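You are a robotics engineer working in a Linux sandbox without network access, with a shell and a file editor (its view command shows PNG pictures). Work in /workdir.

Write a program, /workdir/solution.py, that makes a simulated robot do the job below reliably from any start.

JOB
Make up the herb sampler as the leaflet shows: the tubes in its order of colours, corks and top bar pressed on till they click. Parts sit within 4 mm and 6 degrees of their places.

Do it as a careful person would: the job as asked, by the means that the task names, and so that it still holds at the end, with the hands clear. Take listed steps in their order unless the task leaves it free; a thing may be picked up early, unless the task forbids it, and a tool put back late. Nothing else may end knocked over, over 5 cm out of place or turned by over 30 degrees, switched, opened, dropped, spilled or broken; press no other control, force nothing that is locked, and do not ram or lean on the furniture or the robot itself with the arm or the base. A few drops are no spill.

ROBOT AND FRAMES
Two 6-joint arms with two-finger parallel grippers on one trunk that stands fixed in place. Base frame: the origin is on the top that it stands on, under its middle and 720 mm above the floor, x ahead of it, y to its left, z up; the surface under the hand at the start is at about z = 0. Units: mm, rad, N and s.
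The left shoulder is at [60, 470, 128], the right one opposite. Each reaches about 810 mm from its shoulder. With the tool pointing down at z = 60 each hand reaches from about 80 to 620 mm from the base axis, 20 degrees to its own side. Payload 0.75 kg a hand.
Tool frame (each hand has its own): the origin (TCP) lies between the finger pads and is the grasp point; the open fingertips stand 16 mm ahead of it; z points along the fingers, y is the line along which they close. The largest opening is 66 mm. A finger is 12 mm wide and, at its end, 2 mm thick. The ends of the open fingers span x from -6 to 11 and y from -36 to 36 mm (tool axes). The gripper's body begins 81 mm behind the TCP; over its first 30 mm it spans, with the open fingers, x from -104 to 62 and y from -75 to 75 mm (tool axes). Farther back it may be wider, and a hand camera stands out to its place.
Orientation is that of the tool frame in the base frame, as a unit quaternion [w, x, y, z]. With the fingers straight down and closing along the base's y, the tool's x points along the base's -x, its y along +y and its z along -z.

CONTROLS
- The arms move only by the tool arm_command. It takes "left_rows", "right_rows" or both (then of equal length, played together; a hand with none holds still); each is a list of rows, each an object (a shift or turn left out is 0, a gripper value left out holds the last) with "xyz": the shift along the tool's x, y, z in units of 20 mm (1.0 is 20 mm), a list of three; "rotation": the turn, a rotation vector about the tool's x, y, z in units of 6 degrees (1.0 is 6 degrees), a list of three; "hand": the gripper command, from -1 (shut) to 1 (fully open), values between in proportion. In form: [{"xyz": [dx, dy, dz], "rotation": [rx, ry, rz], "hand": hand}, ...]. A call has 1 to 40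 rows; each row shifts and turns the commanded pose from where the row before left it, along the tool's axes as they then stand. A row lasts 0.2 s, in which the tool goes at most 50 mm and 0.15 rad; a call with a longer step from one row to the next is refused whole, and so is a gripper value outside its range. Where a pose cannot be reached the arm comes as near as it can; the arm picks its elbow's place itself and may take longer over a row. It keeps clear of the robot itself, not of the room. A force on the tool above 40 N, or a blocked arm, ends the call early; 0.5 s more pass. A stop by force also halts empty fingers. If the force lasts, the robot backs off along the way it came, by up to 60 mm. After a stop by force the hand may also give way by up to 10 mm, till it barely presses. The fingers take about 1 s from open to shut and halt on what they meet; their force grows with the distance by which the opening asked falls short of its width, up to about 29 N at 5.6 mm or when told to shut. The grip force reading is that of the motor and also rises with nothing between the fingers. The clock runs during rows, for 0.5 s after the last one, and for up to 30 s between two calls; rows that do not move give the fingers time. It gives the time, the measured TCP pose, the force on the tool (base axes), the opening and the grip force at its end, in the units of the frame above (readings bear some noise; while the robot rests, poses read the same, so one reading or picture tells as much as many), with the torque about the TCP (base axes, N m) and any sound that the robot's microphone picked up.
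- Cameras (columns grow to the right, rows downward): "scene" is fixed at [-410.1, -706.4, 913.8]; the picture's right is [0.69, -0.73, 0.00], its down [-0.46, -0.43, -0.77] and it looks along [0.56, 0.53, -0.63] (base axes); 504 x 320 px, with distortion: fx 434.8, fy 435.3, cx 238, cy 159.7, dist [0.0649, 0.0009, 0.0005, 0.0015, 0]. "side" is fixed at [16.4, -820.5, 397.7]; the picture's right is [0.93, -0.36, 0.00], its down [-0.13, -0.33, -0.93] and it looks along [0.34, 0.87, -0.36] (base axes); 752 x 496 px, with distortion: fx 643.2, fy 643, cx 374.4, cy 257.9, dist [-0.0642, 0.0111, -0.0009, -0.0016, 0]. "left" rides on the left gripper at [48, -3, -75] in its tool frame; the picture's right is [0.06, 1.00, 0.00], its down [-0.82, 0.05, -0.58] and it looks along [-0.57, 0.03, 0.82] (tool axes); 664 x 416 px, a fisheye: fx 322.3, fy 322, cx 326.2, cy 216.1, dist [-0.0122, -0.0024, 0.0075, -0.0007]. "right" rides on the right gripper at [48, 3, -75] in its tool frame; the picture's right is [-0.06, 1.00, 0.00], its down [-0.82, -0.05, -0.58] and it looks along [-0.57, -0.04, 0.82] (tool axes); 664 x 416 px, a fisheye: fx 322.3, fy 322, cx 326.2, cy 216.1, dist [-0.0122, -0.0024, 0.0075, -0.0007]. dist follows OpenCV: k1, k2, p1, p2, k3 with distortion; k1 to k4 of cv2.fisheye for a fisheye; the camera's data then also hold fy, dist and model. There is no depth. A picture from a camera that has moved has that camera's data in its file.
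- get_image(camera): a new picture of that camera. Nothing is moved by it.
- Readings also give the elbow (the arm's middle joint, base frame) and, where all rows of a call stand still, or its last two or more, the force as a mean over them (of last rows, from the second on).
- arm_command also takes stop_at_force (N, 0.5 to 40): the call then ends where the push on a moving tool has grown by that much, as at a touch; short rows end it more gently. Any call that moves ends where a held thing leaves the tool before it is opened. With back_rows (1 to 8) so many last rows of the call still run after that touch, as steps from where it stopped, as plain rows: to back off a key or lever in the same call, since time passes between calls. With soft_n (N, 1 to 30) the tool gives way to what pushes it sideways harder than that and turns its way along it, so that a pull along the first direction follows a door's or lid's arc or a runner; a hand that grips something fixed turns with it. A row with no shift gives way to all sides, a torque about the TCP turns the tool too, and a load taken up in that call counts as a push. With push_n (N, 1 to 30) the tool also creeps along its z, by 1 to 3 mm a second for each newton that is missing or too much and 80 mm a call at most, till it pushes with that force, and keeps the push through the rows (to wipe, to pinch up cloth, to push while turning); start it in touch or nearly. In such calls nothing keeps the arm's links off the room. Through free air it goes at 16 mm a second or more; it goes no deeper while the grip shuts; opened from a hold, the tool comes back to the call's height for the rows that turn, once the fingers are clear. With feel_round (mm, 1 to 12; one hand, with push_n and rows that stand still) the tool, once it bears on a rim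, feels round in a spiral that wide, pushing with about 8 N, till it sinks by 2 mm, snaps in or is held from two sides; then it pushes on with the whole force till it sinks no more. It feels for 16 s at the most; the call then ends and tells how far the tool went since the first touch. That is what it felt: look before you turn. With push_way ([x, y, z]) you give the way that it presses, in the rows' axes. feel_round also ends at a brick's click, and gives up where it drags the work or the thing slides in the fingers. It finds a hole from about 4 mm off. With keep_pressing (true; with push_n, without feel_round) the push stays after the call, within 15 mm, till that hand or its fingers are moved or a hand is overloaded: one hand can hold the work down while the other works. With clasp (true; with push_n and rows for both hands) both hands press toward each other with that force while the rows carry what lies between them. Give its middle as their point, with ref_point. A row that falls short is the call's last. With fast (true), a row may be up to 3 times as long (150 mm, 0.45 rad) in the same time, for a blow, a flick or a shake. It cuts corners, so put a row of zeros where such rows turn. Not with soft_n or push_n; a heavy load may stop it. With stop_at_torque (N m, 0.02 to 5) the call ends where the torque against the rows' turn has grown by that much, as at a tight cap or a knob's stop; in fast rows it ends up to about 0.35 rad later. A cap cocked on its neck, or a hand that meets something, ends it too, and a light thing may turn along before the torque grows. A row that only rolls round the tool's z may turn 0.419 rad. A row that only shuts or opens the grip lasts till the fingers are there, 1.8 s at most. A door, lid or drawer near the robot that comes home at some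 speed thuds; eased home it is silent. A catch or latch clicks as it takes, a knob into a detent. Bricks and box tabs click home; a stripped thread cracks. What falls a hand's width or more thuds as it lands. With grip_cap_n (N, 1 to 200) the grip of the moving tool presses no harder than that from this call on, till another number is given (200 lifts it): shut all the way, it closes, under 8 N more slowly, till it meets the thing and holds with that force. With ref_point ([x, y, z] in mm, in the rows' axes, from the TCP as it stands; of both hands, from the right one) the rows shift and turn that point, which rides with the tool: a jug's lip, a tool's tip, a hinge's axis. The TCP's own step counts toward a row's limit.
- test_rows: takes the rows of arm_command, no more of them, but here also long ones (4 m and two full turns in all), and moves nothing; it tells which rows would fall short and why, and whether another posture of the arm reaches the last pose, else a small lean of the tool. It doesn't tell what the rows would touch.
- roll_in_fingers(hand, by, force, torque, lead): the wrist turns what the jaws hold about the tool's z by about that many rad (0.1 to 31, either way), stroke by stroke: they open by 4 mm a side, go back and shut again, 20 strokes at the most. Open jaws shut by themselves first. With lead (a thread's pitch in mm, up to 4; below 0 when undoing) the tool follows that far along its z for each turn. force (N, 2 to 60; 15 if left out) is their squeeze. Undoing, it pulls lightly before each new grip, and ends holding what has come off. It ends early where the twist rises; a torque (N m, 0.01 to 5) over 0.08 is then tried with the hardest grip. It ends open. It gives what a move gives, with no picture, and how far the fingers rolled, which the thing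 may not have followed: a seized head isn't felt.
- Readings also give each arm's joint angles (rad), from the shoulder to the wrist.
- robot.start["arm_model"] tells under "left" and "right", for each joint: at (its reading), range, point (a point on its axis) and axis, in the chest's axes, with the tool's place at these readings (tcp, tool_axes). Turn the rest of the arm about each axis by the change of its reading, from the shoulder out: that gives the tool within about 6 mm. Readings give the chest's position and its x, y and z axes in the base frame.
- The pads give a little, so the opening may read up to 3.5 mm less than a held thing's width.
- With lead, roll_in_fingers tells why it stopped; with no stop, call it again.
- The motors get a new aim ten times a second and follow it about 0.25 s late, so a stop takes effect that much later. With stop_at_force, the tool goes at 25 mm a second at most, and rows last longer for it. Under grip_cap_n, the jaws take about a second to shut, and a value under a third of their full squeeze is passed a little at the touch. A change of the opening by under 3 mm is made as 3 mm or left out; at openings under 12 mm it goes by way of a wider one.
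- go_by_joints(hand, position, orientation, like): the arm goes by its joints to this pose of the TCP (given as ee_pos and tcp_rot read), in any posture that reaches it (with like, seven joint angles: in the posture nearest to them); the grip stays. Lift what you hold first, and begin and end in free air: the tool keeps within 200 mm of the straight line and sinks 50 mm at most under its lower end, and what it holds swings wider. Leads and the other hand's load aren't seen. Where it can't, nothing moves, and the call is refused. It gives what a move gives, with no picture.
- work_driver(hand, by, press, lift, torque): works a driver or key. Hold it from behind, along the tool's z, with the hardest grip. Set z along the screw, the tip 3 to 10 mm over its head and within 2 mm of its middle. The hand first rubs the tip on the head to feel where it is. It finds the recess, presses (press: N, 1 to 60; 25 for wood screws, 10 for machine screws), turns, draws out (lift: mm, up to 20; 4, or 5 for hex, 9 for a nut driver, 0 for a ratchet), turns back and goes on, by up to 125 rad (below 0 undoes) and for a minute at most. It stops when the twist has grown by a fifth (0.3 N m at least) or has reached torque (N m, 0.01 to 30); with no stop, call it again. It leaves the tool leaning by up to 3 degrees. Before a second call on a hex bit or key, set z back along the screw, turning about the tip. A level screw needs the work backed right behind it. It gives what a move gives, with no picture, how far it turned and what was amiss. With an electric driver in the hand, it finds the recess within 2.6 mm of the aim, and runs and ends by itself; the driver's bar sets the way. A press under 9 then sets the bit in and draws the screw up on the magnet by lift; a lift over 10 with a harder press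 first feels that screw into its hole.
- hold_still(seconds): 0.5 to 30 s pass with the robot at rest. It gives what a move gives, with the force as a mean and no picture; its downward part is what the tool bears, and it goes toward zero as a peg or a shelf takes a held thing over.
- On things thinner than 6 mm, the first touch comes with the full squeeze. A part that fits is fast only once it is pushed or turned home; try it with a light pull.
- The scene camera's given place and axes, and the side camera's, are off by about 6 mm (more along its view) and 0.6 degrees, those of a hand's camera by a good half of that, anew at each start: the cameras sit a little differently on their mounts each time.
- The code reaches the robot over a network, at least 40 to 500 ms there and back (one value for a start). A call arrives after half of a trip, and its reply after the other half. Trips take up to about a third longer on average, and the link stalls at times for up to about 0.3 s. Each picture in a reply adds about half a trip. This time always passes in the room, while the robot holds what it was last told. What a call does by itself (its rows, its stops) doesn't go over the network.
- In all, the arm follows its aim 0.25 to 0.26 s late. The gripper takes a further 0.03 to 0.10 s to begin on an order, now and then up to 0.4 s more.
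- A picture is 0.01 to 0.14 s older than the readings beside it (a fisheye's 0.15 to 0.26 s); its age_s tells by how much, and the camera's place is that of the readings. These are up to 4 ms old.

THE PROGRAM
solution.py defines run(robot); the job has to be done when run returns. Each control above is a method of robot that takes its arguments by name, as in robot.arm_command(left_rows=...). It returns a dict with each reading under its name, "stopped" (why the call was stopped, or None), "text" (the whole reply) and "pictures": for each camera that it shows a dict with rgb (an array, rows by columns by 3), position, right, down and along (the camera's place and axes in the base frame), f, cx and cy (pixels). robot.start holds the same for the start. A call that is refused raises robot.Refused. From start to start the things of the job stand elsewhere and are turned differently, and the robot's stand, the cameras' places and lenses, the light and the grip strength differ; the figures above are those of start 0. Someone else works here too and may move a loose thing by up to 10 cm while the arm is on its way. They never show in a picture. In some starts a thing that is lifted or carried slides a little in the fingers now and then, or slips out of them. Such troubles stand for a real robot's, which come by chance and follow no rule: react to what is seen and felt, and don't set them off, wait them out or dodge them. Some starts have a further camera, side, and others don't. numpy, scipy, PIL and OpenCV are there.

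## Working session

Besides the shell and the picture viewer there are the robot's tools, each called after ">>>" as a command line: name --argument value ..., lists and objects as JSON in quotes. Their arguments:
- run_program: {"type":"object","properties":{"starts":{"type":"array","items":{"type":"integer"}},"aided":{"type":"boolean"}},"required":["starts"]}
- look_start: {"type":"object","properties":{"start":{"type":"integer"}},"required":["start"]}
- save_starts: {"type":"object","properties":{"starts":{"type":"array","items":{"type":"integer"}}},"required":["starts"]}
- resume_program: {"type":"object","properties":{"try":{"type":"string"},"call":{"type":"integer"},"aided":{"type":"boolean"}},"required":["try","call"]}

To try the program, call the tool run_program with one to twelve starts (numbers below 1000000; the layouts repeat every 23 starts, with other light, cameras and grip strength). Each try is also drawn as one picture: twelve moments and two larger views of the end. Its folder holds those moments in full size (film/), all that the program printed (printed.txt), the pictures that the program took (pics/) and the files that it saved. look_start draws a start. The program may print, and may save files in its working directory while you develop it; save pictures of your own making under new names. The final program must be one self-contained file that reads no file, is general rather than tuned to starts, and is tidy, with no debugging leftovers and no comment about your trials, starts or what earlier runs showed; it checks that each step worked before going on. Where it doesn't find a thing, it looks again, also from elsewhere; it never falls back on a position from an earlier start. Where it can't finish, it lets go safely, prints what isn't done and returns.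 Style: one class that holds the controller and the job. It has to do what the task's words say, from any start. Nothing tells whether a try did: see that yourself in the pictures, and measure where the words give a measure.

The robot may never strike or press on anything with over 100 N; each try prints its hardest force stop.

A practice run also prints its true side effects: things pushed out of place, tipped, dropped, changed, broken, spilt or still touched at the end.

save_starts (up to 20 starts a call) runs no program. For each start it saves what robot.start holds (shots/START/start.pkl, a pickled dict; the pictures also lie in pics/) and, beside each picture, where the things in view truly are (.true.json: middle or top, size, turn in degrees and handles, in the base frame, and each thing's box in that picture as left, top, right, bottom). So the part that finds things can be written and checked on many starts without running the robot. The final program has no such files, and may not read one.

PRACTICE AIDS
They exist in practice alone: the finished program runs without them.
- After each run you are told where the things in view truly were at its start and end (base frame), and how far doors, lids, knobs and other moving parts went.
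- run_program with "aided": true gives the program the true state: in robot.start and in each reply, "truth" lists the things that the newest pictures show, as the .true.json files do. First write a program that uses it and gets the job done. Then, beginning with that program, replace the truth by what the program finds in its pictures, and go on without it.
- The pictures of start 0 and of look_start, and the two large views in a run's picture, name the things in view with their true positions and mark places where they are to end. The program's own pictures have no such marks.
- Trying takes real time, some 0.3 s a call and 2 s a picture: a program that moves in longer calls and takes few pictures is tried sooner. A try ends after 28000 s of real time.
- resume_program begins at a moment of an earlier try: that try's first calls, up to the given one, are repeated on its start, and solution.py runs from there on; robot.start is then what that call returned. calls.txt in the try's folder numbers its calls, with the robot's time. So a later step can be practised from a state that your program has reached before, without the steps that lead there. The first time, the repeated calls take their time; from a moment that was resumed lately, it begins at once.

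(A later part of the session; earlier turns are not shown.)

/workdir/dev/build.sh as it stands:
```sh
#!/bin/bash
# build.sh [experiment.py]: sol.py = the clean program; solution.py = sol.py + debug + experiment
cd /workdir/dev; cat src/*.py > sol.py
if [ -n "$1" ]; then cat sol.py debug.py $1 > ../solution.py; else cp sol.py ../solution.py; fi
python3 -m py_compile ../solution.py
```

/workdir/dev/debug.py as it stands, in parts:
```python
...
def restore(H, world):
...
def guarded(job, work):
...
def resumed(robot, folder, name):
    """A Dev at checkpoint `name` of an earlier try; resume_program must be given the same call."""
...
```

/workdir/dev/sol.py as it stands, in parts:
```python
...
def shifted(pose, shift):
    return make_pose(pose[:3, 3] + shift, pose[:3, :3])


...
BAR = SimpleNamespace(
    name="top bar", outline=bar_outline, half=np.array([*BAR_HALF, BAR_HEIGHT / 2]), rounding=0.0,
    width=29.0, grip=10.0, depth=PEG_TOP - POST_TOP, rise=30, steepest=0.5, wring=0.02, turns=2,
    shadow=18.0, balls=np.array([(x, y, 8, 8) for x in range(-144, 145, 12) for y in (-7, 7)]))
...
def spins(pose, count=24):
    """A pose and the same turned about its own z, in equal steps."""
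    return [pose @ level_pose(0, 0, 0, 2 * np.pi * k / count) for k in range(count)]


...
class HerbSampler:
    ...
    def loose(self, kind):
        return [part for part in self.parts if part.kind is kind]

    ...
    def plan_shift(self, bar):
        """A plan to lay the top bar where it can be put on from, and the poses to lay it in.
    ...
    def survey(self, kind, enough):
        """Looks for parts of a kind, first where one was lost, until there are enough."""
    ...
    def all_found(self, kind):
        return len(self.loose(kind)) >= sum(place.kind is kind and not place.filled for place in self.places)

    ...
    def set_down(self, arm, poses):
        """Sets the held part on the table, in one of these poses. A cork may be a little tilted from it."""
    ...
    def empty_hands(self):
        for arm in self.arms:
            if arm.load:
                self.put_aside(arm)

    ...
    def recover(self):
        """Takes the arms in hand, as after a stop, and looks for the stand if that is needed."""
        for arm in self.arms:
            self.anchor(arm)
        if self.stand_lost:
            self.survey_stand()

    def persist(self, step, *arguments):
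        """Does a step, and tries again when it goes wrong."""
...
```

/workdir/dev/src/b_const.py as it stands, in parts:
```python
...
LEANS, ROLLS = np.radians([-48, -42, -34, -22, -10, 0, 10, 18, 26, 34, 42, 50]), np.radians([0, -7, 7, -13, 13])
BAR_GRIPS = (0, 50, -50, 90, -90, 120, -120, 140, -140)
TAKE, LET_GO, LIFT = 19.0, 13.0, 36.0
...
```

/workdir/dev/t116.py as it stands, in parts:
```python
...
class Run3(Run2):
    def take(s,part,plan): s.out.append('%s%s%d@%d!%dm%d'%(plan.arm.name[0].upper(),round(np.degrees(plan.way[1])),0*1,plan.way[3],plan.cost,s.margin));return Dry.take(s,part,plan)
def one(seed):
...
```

```bash
cd /workdir/dev; sed -i 's/120, -120, 140, -140)/120, -120, 144, -144)/' src/b_const.py; ./build.sh; python3 -c "
from t116 import *
print(one(38),one(3),one(21))"; ls ../runs/036_start148/cp_* | tail -2; grep -n "put top bar" -A14 ../runs/036_start148/log.txt | head -40 | cut -c1-150
```

```text
38 gap 15 x-7 yaw-1 1s <no top bar is to be had> FAILED 3 gap 8 x31 yaw-2 5s L100@-144!2m0 s L180@0!1m8 21 gap 16 x24 yaw0 5s L180@-144!4m0 s L180@0!1m8
../runs/036_start148/cp_604.pkl
../runs/036_start148/cp_868.pkl
500:[604 1018s] > put top bar
501-[607 1022s]     track v607 [-0.2, -0.0, 0.0][0.0, 0.0, -0.0] fit(67 0.94)
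502-[607 1022s] > take top bar([444.4, 144.0, 8.4] t0) plan(L [269, 10, -13] c22)
503-[610 1028s]     locate v610 top bar([443.2, 142.0, 8.6] t0) -> True
504-[612 1032s]       ease [-1.0, -0.1, -3.0, -0.2] -> [-1.3, 0.1, -2.9, -0.1]
505-[613 1033s]       ease [-1.3, 0.1, -2.9, -0.1] -> [-1.4, 0.2, -3.0, -0.5]
506-[614 1034s]       ease [-1.4, 0.2, -3.0, -0.5] -> [-1.4, 0.1, -3.0, -0.3]
507-[615 1035s]       ease [-1.4, 0.1, -3.0, -0.3] -> [-1.4, 0.1, -3.0, -0.3]
508-[616 1037s]       ease [-1.4, 0.1, -3.0, -0.3] -> [-1.4, -0.1, -3.0, 0.4]
509-[617 1038s]       ease [-1.4, -0.1, -3.0, 0.4] -> [-1.3, -0.2, -3.2, 0.7]
510-[618 1039s]     opening 0 31.6 33.6
511-[619 1041s] FORCED SLIP top bar 19
512-[620 1042s]     opening 34.60 34.3 0.0
513-[621 1044s] TROUBLE in take top bar([444.4, 144.0, 8.4] t0) plan(L [269, 10, -13] c22) : forced slip
514-[621 1044s] > recover 
515:[623 1046s] > put top bar
516-[626 1049s]     find_bars v626 -> []
517-[629 1054s]     find_bars v629 -> [top bar([432.2, 147.7, 8.6] t0)]
518:[629 1054s] TROUBLE in put top bar : no top bar is to be had
519-[629 1054s] > recover 
520:[631 1075s] > put top bar
521-[634 1078s]     find_bars v634 -> [top bar([432.6, 147.9, 8.6] t0)]
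522:[634 1078s] TROUBLE in put top bar : no top bar is to be had
523-[634 1078s] > recover 
524:[636 1100s] > put top bar
525-[639 1104s]     find_bars v639 -> []
526-[642 1108s]     find_bars v642 -> []
527-[645 1113s]     find_bars v645 -> []
528-[648 1118s]     find_bars v648 -> []
529-[651 1123s]     find_bars v651 -> []
530-[654 1127s]     find_bars v654 -> []
531-[657 1131s]     find_bars v657 -> []
532-[660 1136s]     find_bars v660 -> []
533-[663 1140s]     find_bars v663 -> []
534-[666 1146s]     find_bars v666 -> []
535-[669 1149s]     find_bars v669 -> []
536-[672 1154s]     find_bars v672 -> [top bar([432.7, 147.7, 8.6] t0)]
537:[672 1154s] TROUBLE in put top bar : no top bar is to be had
538-[672 1154s] > recover 
539:[674 1173s] > put top bar
```

```bash
cd /workdir/dev; cat > e32.py <<'E'


def run(robot):
    L = pickle.load(open("/workdir/runs/036_start148/log.pkl", "rb"))
    H = resumed(robot, "/workdir/runs/036_start148", "604")
    e = [e for e in L["views"] if e["number"] == 626][0]
    restore(H, e["world"]); H.state, H.doubt = e["state"], e["doubt"]
    H.recover()
    def work():
        for place in H.places:
            if not place.done: H.persist(H.put, place)
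        H.persist(H.clear_away)
    guarded(H, work)
E
./build.sh e32.py
```

```text
(no output)
```

>>> resume_program --try "036_start148" --call 621

```text
start 148: the program ran to its end; ended at 1163 s after 72 calls; force stops 0; side effects: none; picture: runs/042_start148/film.png
truly, at the start (base frame, mm): teak tube stand middle [349.0, 16.0, 73.0], turned -95.0 degrees; moringa tube middle [353.0, 378.0, 61.0], turned -90.0 degrees; roselle tube middle [293.0, 379.0, 61.0], turned -90.0 degrees; lemongrass tube middle [353.0, 262.0, 61.0], turned -90.0 degrees; blue pea tube middle [293.0, 321.0, 61.0], turned -90.0 degrees; turmeric tube middle [293.0, 263.0, 61.0], turned -90.0 degrees; basil tube middle [353.0, 320.0, 61.0], turned -90.0 degrees; cork middle [277.0, -186.0, 13.0], turned -142.0 degrees; cork middle [311.0, -260.0, 18.0], turned 16.0 degrees; cork middle [336.0, -344.0, 18.0], turned 174.0 degrees; cork middle [368.0, -215.0, 18.0], turned 95.0 degrees; cork middle [389.0, -257.0, 18.0], turned 72.0 degrees; cork middle [271.0, -319.0, 12.0], turned 17.0 degrees; top bar middle [441.0, 144.0, 8.0], turned -92.0 degrees; small parts board middle [344.0, -273.0, 3.0], turned -85.0 degrees; filling block middle [323.0, 321.0, 13.0], turned -90.0 degrees
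truly, at the end (base frame, mm): teak tube stand middle [349.0, 16.0, 73.0], turned -95.0 degrees; moringa tube middle [359.0, 120.0, 65.0], turned -137.0 degrees; roselle tube middle [355.0, 79.0, 65.0], turned -119.0 degrees; lemongrass tube middle [351.0, 37.0, 65.0], turned -105.0 degrees; blue pea tube middle [347.0, -5.0, 65.0], turned -105.0 degrees; turmeric tube middle [344.0, -47.0, 65.0], turned -84.0 degrees; basil tube middle [340.0, -89.0, 65.0], turned -143.0 degrees; cork middle [359.0, 120.0, 121.0], turned 101.0 degrees; cork middle [340.0, -89.0, 121.0], turned 41.0 degrees; cork middle [355.0, 79.0, 121.0], turned -117.0 degrees; cork middle [347.0, -5.0, 121.0], turned 46.0 degrees; cork middle [344.0, -47.0, 121.0], turned 84.0 degrees; cork middle [351.0, 37.0, 121.0], turned 25.0 degrees; top bar middle [349.0, 16.0, 142.0], turned -95.0 degrees; filling block middle [322.0, 321.0, 13.0], turned -90.0 degrees; tea towel middle [347.0, -479.0, 15.0], its own corners [[223.0, -441.0, 1.0], [210.0, -563.0, 1.0], [485.0, -576.0, 1.0], [500.0, -434.0, 1.0]], 44% lying open
```

```bash
cd /workdir/dev; cut -c1-150 ../runs/042_start148/log.txt | grep -v "wring\|pressed\|track" | cut -c1-130 | head -50
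cat > e33.py <<'E'


BAR_GRIPS = (144, -144)


def run(robot):
    H = resumed(robot, "/workdir/runs/037_start190", "456")
    def shift():
        H.margin = 0
        bar = H.loose(BAR)[0]
        plan, poses = H.plan_shift(bar)
        H.take(bar, plan)
        H.set_down(plan.arm, spins(shifted(poses[0], (-25, -30, 0)), 2))
    def work():
        H.persist(shift)
        for place in H.places:
            if not place.done: H.persist(H.put, place)
        H.persist(H.clear_away)
    guarded(H, work)
E
./build.sh e33.py
```

```text
[1 1045s] > recover 
[3 1047s] CHECKPOINT 003 3
[3 1047s] > put top bar
[6 1050s]     find_bars v6 -> []
[9 1056s]     find_bars v9 -> [top bar([432.8, 148.1, 8.5] t0)]
[9 1056s] > take top bar([432.8, 148.1, 8.5] t0) plan(L [270, 10, 0, 50] c3)
[12 1067s]     locate v12 top bar([433.2, 147.4, 9.1] t0) -> True
[14 1071s]     opening 0 29.2 33.0
[17 1075s]     load v17 L True [-0.5, 0.0, 0.2][0.1, -0.2, -0.0]
[17 1075s] > set_down L [[475.0, 130.0, 0.0] [475.0, 130.0, 0.0]]
[18 1077s]     carry L [[475.0, 130.0, 0.0] [475.0, 130.0, 0.0]] 36.00 0.95 -> 0
[20 1078s]     load v20 L True [-0.3, 0.0, 0.1][0.1, 0.0, -0.0]
[25 1086s]     opening 42.20 42.2 0.1
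[29 1094s] > take top bar([475.0, 130.0, 8.0] t0) plan(L [270, 18, 0, 0] c2)
[32 1100s]     locate v32 top bar([475.7, 131.1, 9.8] t0) -> True
[34 1104s]     opening 0 29.2 33.3
[37 1108s]     load v37 L True [-0.1, 0.1, 0.7][-0.1, -0.4, 0.0]
[38 1112s]     carry L [[351.6, 15.9, 134.0] [351.6, 15.9, 134.0]] 30 0.50 -> 0
[38 1112s] > insert L [0.0, 0.0, 134.0]
[40 1113s]     load v40 L True [-0.4, -0.0, 0.0][-0.0, 0.1, 0.0]
[44 1120s]     load v44 R True [1.6, -0.0, -0.5][0.2, -0.3, 0.0]
[45 1122s]       ease [0.7, -2.7, -3.5, 0.2] -> [-0.2, -0.4, -3.3, -0.1]
[46 1123s]       ease [-0.2, -0.4, -3.3, -0.1] -> [-1.0, 0.7, -1.4, -0.6]
[47 1124s]       ease [-1.0, 0.7, -1.4, -0.6] -> [-0.5, 1.1, 0.1, 0.3]
[48 1125s]       ease [-0.5, 1.1, 0.1, 0.3] -> [0.4, -0.0, 1.7, 0.4]
[49 1126s]       ease [0.4, -0.0, -7.3, 0.4] -> [0.1, -0.2, -3.6, -0.1]
[51 1130s]       ease [0.1, -0.5, -5.4, 0.0] -> [-0.1, -0.6, -3.4, 0.3]
[53 1133s]     opening 42.20 42.2 0.0
[54 1135s] > inspect top bar
[56 1136s]     measure v56 top bar [-0.0, 0.1, 0.5][-0.6, 0.3, -0.2]
[56 1136s] > thumb top bar 0
[61 1145s]       ease [0.4, -0.5, -5.3, 0.0] -> [0.3, -0.4, -4.2, 0.1]
[62 1146s]       ease [0.3, -0.4, -4.2, 0.1] -> [0.5, -0.7, 2.2, -0.1]
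[63 1148s]       ease [0.5, -0.7, 2.2, -0.1] -> [-0.1, -0.6, 1.6, 0.2]
[64 1149s]       ease [-0.1, -0.6, -7.4, 0.2] -> [-1.1, 0.9, -6.1, 0.2]
[64 1149s]     touch [-0.8, -1.2, 155.1] lean 18
[69 1156s] SOUND heard: snap
[71 1160s] CHECKPOINT 071 71
```

>>> resume_program --try "037_start190" --call 456

```text
start 190: the program ran to its end; ended at 827 s after 15 calls; force stops 0; side effects: tube bar is still touched; picture: runs/043_start190/film.png
truly, at the start (base frame, mm): teak tube stand middle [296.0, 50.0, 73.0], turned -121.0 degrees; moringa tube middle [360.0, 378.0, 61.0], turned -76.0 degrees; roselle tube middle [302.0, 364.0, 61.0], turned -76.0 degrees; lemongrass tube middle [388.0, 266.0, 61.0], turned -76.0 degrees; blue pea tube middle [316.0, 308.0, 61.0], turned -76.0 degrees; turmeric tube middle [330.0, 251.0, 61.0], turned -76.0 degrees; basil tube middle [374.0, 322.0, 61.0], turned -76.0 degrees; cork middle [313.0, -151.0, 13.0], turned -126.0 degrees; cork middle [311.0, -252.0, 18.0], turned 74.0 degrees; cork middle [386.0, -336.0, 12.0], turned 39.0 degrees; cork middle [404.0, -170.0, 12.0], turned 163.0 degrees; cork middle [421.0, -264.0, 13.0], turned -172.0 degrees; cork middle [341.0, -357.0, 13.0], turned 133.0 degrees; top bar middle [456.0, 30.0, 8.0], turned -90.0 degrees; filling block middle [345.0, 315.0, 13.0], turned -76.0 degrees; small parts board middle [340.0, -261.0, 3.0], turned -106.0 degrees
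truly, at the end (base frame, mm): teak tube stand middle [296.0, 50.0, 73.0], turned -121.0 degrees; moringa tube middle [350.0, 140.0, 65.0], turned -165.0 degrees; roselle tube middle [329.0, 104.0, 65.0], turned -144.0 degrees; lemongrass tube middle [307.0, 68.0, 65.0], turned -104.0 degrees; blue pea tube middle [285.0, 32.0, 65.0], turned -149.0 degrees; turmeric tube middle [264.0, -4.0, 65.0], turned -127.0 degrees; basil tube middle [243.0, -40.0, 65.0], turned -127.0 degrees; cork middle [307.0, 68.0, 121.0], turned -156.0 degrees; cork middle [264.0, -4.0, 121.0], turned 91.0 degrees; cork middle [243.0, -40.0, 121.0], turned 92.0 degrees; cork middle [285.0, 32.0, 121.0], turned 180.0 degrees; cork middle [329.0, 104.0, 121.0], turned -119.0 degrees; cork middle [350.0, 140.0, 121.0], turned -128.0 degrees; top bar middle [458.0, 103.0, 41.0], turned -88.0 degrees; filling block middle [345.0, 315.0, 13.0], turned -76.0 degrees; sampler leaflet middle [599.0, 24.0, 133.0], turned -92.0 degrees
IndexError: list index out of range
```

```bash
cd /workdir/dev; cut -c1-150 ../runs/043_start190/log.txt | grep -v "wring\|pressed\|track" | cut -c1-130 | head -50
```

```text
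[1 801s] CHECKPOINT 001 1
[1 801s] > take top bar([451.5, 38.7, 8.2] t0) plan(L [271, 18, 0, 144] c3)
[4 811s]     locate v4 top bar([452.1, 38.5, 7.7] t0) -> True
[6 817s]       ease [-6.2, -2.5, -12.1, -0.6] -> [1.1, 2.9, 1.2, -0.9]
[7 818s]       ease [1.1, 2.9, 1.2, -0.9] -> [1.7, 1.2, 1.3, 0.9]
[8 819s]       ease [1.7, 1.2, 1.3, 0.9] -> [1.9, 0.1, 1.1, 0.3]
[9 820s]       ease [1.9, 0.1, 1.1, 0.3] -> [0.1, -1.0, 0.9, -0.3]
[10 822s]     opening 0 29.4 33.1
[13 825s]     load v13 L True [64.0, 2.8, -20.2][-0.9, 0.2, -1.8]
[13 825s] > set_down L [[435.0, 50.0, 0.0] [435.0, 50.0, 0.0]]
[13 825s]     carry L [[435.0, 50.0, 0.0] [435.0, 50.0, 0.0]] 36.00 0.95 -> None
[13 825s] TROUBLE in set_down L [[435.0, 50.0, 0.0] [435.0, 50.0, 0.0]] : the top bar cannot be set down
[13 825s] > recover 
[15 827s] Traceback (most recent call last):
  File "solution.py", line 2076, in guarded
    work()
    ~~~~^^
  File "solution.py", line 2135, in work
    H.persist(shift)
    ~~~~~~~~~^^^^^^^
  File "solution.py", line 2051, in persist
    return super().persist(step, *arguments)
           ~~~~~~~~~~~~~~~^^^^^^^^^^^^^^^^^^
  File "solution.py", line 1857, in persist
    return step(*arguments)
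  File "solution.py", line 2130, in shift
    bar = H.loose(BAR)[0]
          ~~~~~~~~~~~~^^^
IndexError: list index out of range
```

```bash
cd /workdir/dev; cat > e33.py <<'E'


BAR_GRIPS = (144, -144)


def run(robot):
    H = resumed(robot, "/workdir/runs/037_start190", "456")
    def shift():
        H.margin = 0
        H.empty_hands()
        H.survey(BAR, lambda: H.all_found(BAR))
        bar = H.loose(BAR)[0]
        plan, poses = H.plan_shift(bar)
        H.take(bar, plan)
        H.set_down(plan.arm, poses + spins(shifted(poses[0], (0, -30, 0)), 2))
    def work():
        H.persist(shift)
        H.persist(shift)
        H.persist(shift)
        for place in H.places:
            if not place.done: H.persist(H.put, place)
        H.persist(H.clear_away)
    guarded(H, work)
E
./build.sh e33.py
```

```text
(no output)
```

>>> resume_program --try "037_start190" --call 456

```text
start 190: the program ran to its end; ended at 986 s after 101 calls; force stops 0; side effects: none; picture: runs/044_start190/film.png
truly, at the start (base frame, mm): teak tube stand middle [296.0, 50.0, 73.0], turned -121.0 degrees; moringa tube middle [360.0, 378.0, 61.0], turned -76.0 degrees; roselle tube middle [302.0, 364.0, 61.0], turned -76.0 degrees; lemongrass tube middle [388.0, 266.0, 61.0], turned -76.0 degrees; blue pea tube middle [316.0, 308.0, 61.0], turned -76.0 degrees; turmeric tube middle [330.0, 251.0, 61.0], turned -76.0 degrees; basil tube middle [374.0, 322.0, 61.0], turned -76.0 degrees; cork middle [313.0, -151.0, 13.0], turned -126.0 degrees; cork middle [311.0, -252.0, 18.0], turned 74.0 degrees; cork middle [386.0, -336.0, 12.0], turned 39.0 degrees; cork middle [404.0, -170.0, 12.0], turned 163.0 degrees; cork middle [421.0, -264.0, 13.0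], turned -172.0 degrees; cork middle [341.0, -357.0, 13.0], turned 133.0 degrees; top bar middle [456.0, 30.0, 8.0], turned -90.0 degrees; filling block middle [345.0, 315.0, 13.0], turned -76.0 degrees; small parts board middle [340.0, -261.0, 3.0], turned -106.0 degrees
truly, at the end (base frame, mm): teak tube stand middle [296.0, 50.0, 73.0], turned -121.0 degrees; moringa tube middle [350.0, 140.0, 65.0], turned -165.0 degrees; roselle tube middle [329.0, 104.0, 65.0], turned -144.0 degrees; lemongrass tube middle [307.0, 68.0, 65.0], turned -104.0 degrees; blue pea tube middle [285.0, 32.0, 65.0], turned -149.0 degrees; turmeric tube middle [264.0, -4.0, 65.0], turned -127.0 degrees; basil tube middle [243.0, -40.0, 65.0], turned -127.0 degrees; cork middle [307.0, 68.0, 121.0], turned -156.0 degrees; cork middle [264.0, -4.0, 121.0], turned 91.0 degrees; cork middle [243.0, -40.0, 121.0], turned 92.0 degrees; cork middle [285.0, 32.0, 121.0], turned 180.0 degrees; cork middle [329.0, 104.0, 121.0], turned -119.0 degrees; cork middle [350.0, 140.0, 121.0], turned -128.0 degrees; top bar middle [296.0, 50.0, 142.0], turned -121.0 degrees; filling block middle [345.0, 315.0, 13.0], turned -76.0 degrees; tea towel middle [347.0, -479.0, 15.0], its own corners [[223.0, -441.0, 1.0], [210.0, -563.0, 1.0], [485.0, -576.0, 1.0], [500.0, -434.0, 1.0]], 44% lying open
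```

```bash
cd /workdir/dev; cut -c1-150 ../runs/044_start190/log.txt | grep -v "wring\|pressed\|track\|ease" | cut -c1-130 | head -60
```

```text
[1 801s] CHECKPOINT 001 1
[1 801s] > take top bar([451.5, 38.7, 8.2] t0) plan(L [271, 18, 0, 144] c3)
[4 811s]     locate v4 top bar([452.0, 38.6, 7.9] t0) -> True
[11 825s]     opening 0 29.3 33.5
[14 828s]     load v14 L True [62.4, 2.4, -20.2][-0.7, 0.1, -1.5]
[14 828s] > set_down L [[460.0, 80.0, 0.0] [460.0, 80.0, 0.0] [460.0, 50.0, 0.0] [460.0, 50.0, 0.0]]
[15 832s]     carry L [[460.0, 80.0, 0.0] [460.0, 80.0, 0.0] [460.0, 50.0, 0.0] [460.0, 50.0, 0.0]] 36.00 0.95 -> 2
[17 833s]     load v17 L True [0.8, -0.1, 0.0][0.0, -0.1, -0.0]
[22 842s]     opening 42.30 42.1 0.1
[23 845s] CHECKPOINT 023 23
[23 845s] > take top bar([460.0, 50.0, 8.0] t0) plan(L [271, 10, 0, 144] c3)
[26 853s]     locate v26 top bar([459.2, 56.4, 8.2] t0) -> True
[28 858s]     opening 0 29.5 32.9
[31 862s]     load v31 L True [-0.2, 0.1, 0.2][0.1, 0.1, -0.1]
[31 862s] > set_down L [[460.0, 80.0, 0.0] [460.0, 80.0, 0.0] [460.0, 50.0, 0.0] [460.0, 50.0, 0.0]]
[32 864s]     carry L [[460.0, 80.0, 0.0] [460.0, 80.0, 0.0] [460.0, 50.0, 0.0] [460.0, 50.0, 0.0]] 36.00 0.95 -> 2
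[34 865s]     load v34 L True [-0.0, -0.0, 0.0][0.1, 0.0, -0.0]
[39 874s]     opening 42.50 42.6 0.0
[40 876s] CHECKPOINT 040 40
[40 876s] > take top bar([460.0, 50.0, 8.0] t0) plan(L [271, 10, 0, 144] c3)
[43 884s]     locate v43 top bar([462.4, 50.4, 7.9] t0) -> True
[46 889s]     opening 0 29.5 32.9
[49 893s]     load v49 L True [-0.3, -0.3, 0.4][0.4, 0.1, 0.1]
[49 893s] > set_down L [[460.0, 80.0, 0.0] [460.0, 80.0, 0.0] [460.0, 50.0, 0.0] [460.0, 50.0, 0.0]]
[50 895s]     carry L [[460.0, 80.0, 0.0] [460.0, 80.0, 0.0] [460.0, 50.0, 0.0] [460.0, 50.0, 0.0]] 36.00 0.95 -> 2
[52 896s]     load v52 L True [-0.0, -0.1, 0.2][0.3, 0.0, -0.1]
[57 905s]     opening 42.50 42.6 0.1
[58 907s] CHECKPOINT 058 58
[58 907s] > put top bar
[61 914s] > take top bar([460.0, 50.0, 8.0] t0) plan(L [271, 18, 0, 0] c3)
[64 920s]     locate v64 top bar([459.3, 47.8, 8.1] t0) -> True
[66 924s]     opening 0 29.1 33.1
[69 928s]     load v69 L True [-0.2, 0.1, 0.4][-0.0, -0.1, -0.2]
[70 932s]     carry L [[291.8, 56.8, 134.0] [291.8, 56.8, 134.0]] 30 0.50 -> 0
[70 932s] > insert L [0.0, 0.0, 134.0]
[72 934s]     load v72 L True [0.8, -0.0, -0.3][-0.1, -0.2, 0.1]
[76 940s]     load v76 R True [-0.3, 0.7, -2.8][0.5, -0.3, -0.0]
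[85 957s]     opening 42.30 42.3 0.0
[86 960s] > inspect top bar
[88 961s]     measure v88 top bar [-0.1, -0.9, -0.6][-0.6, 0.2, -0.2]
[88 961s] > thumb top bar 0
[94 973s]     touch [-0.4, 0.1, 152.5] lean 8
[98 978s] SOUND heard: snap
[100 982s] CHECKPOINT 100 100
```

```bash
cd /workdir/dev; awk 'length>120' src/*.py; python3 unused.py; cp -r src src_045; ./build.sh none.py
```

```text
unused __init__
local balance self
local mask_fingers self
local teak self
local match_ends self
local sleeve_colour self
local showing self
local grip self
local long_way self
attrs set()
```

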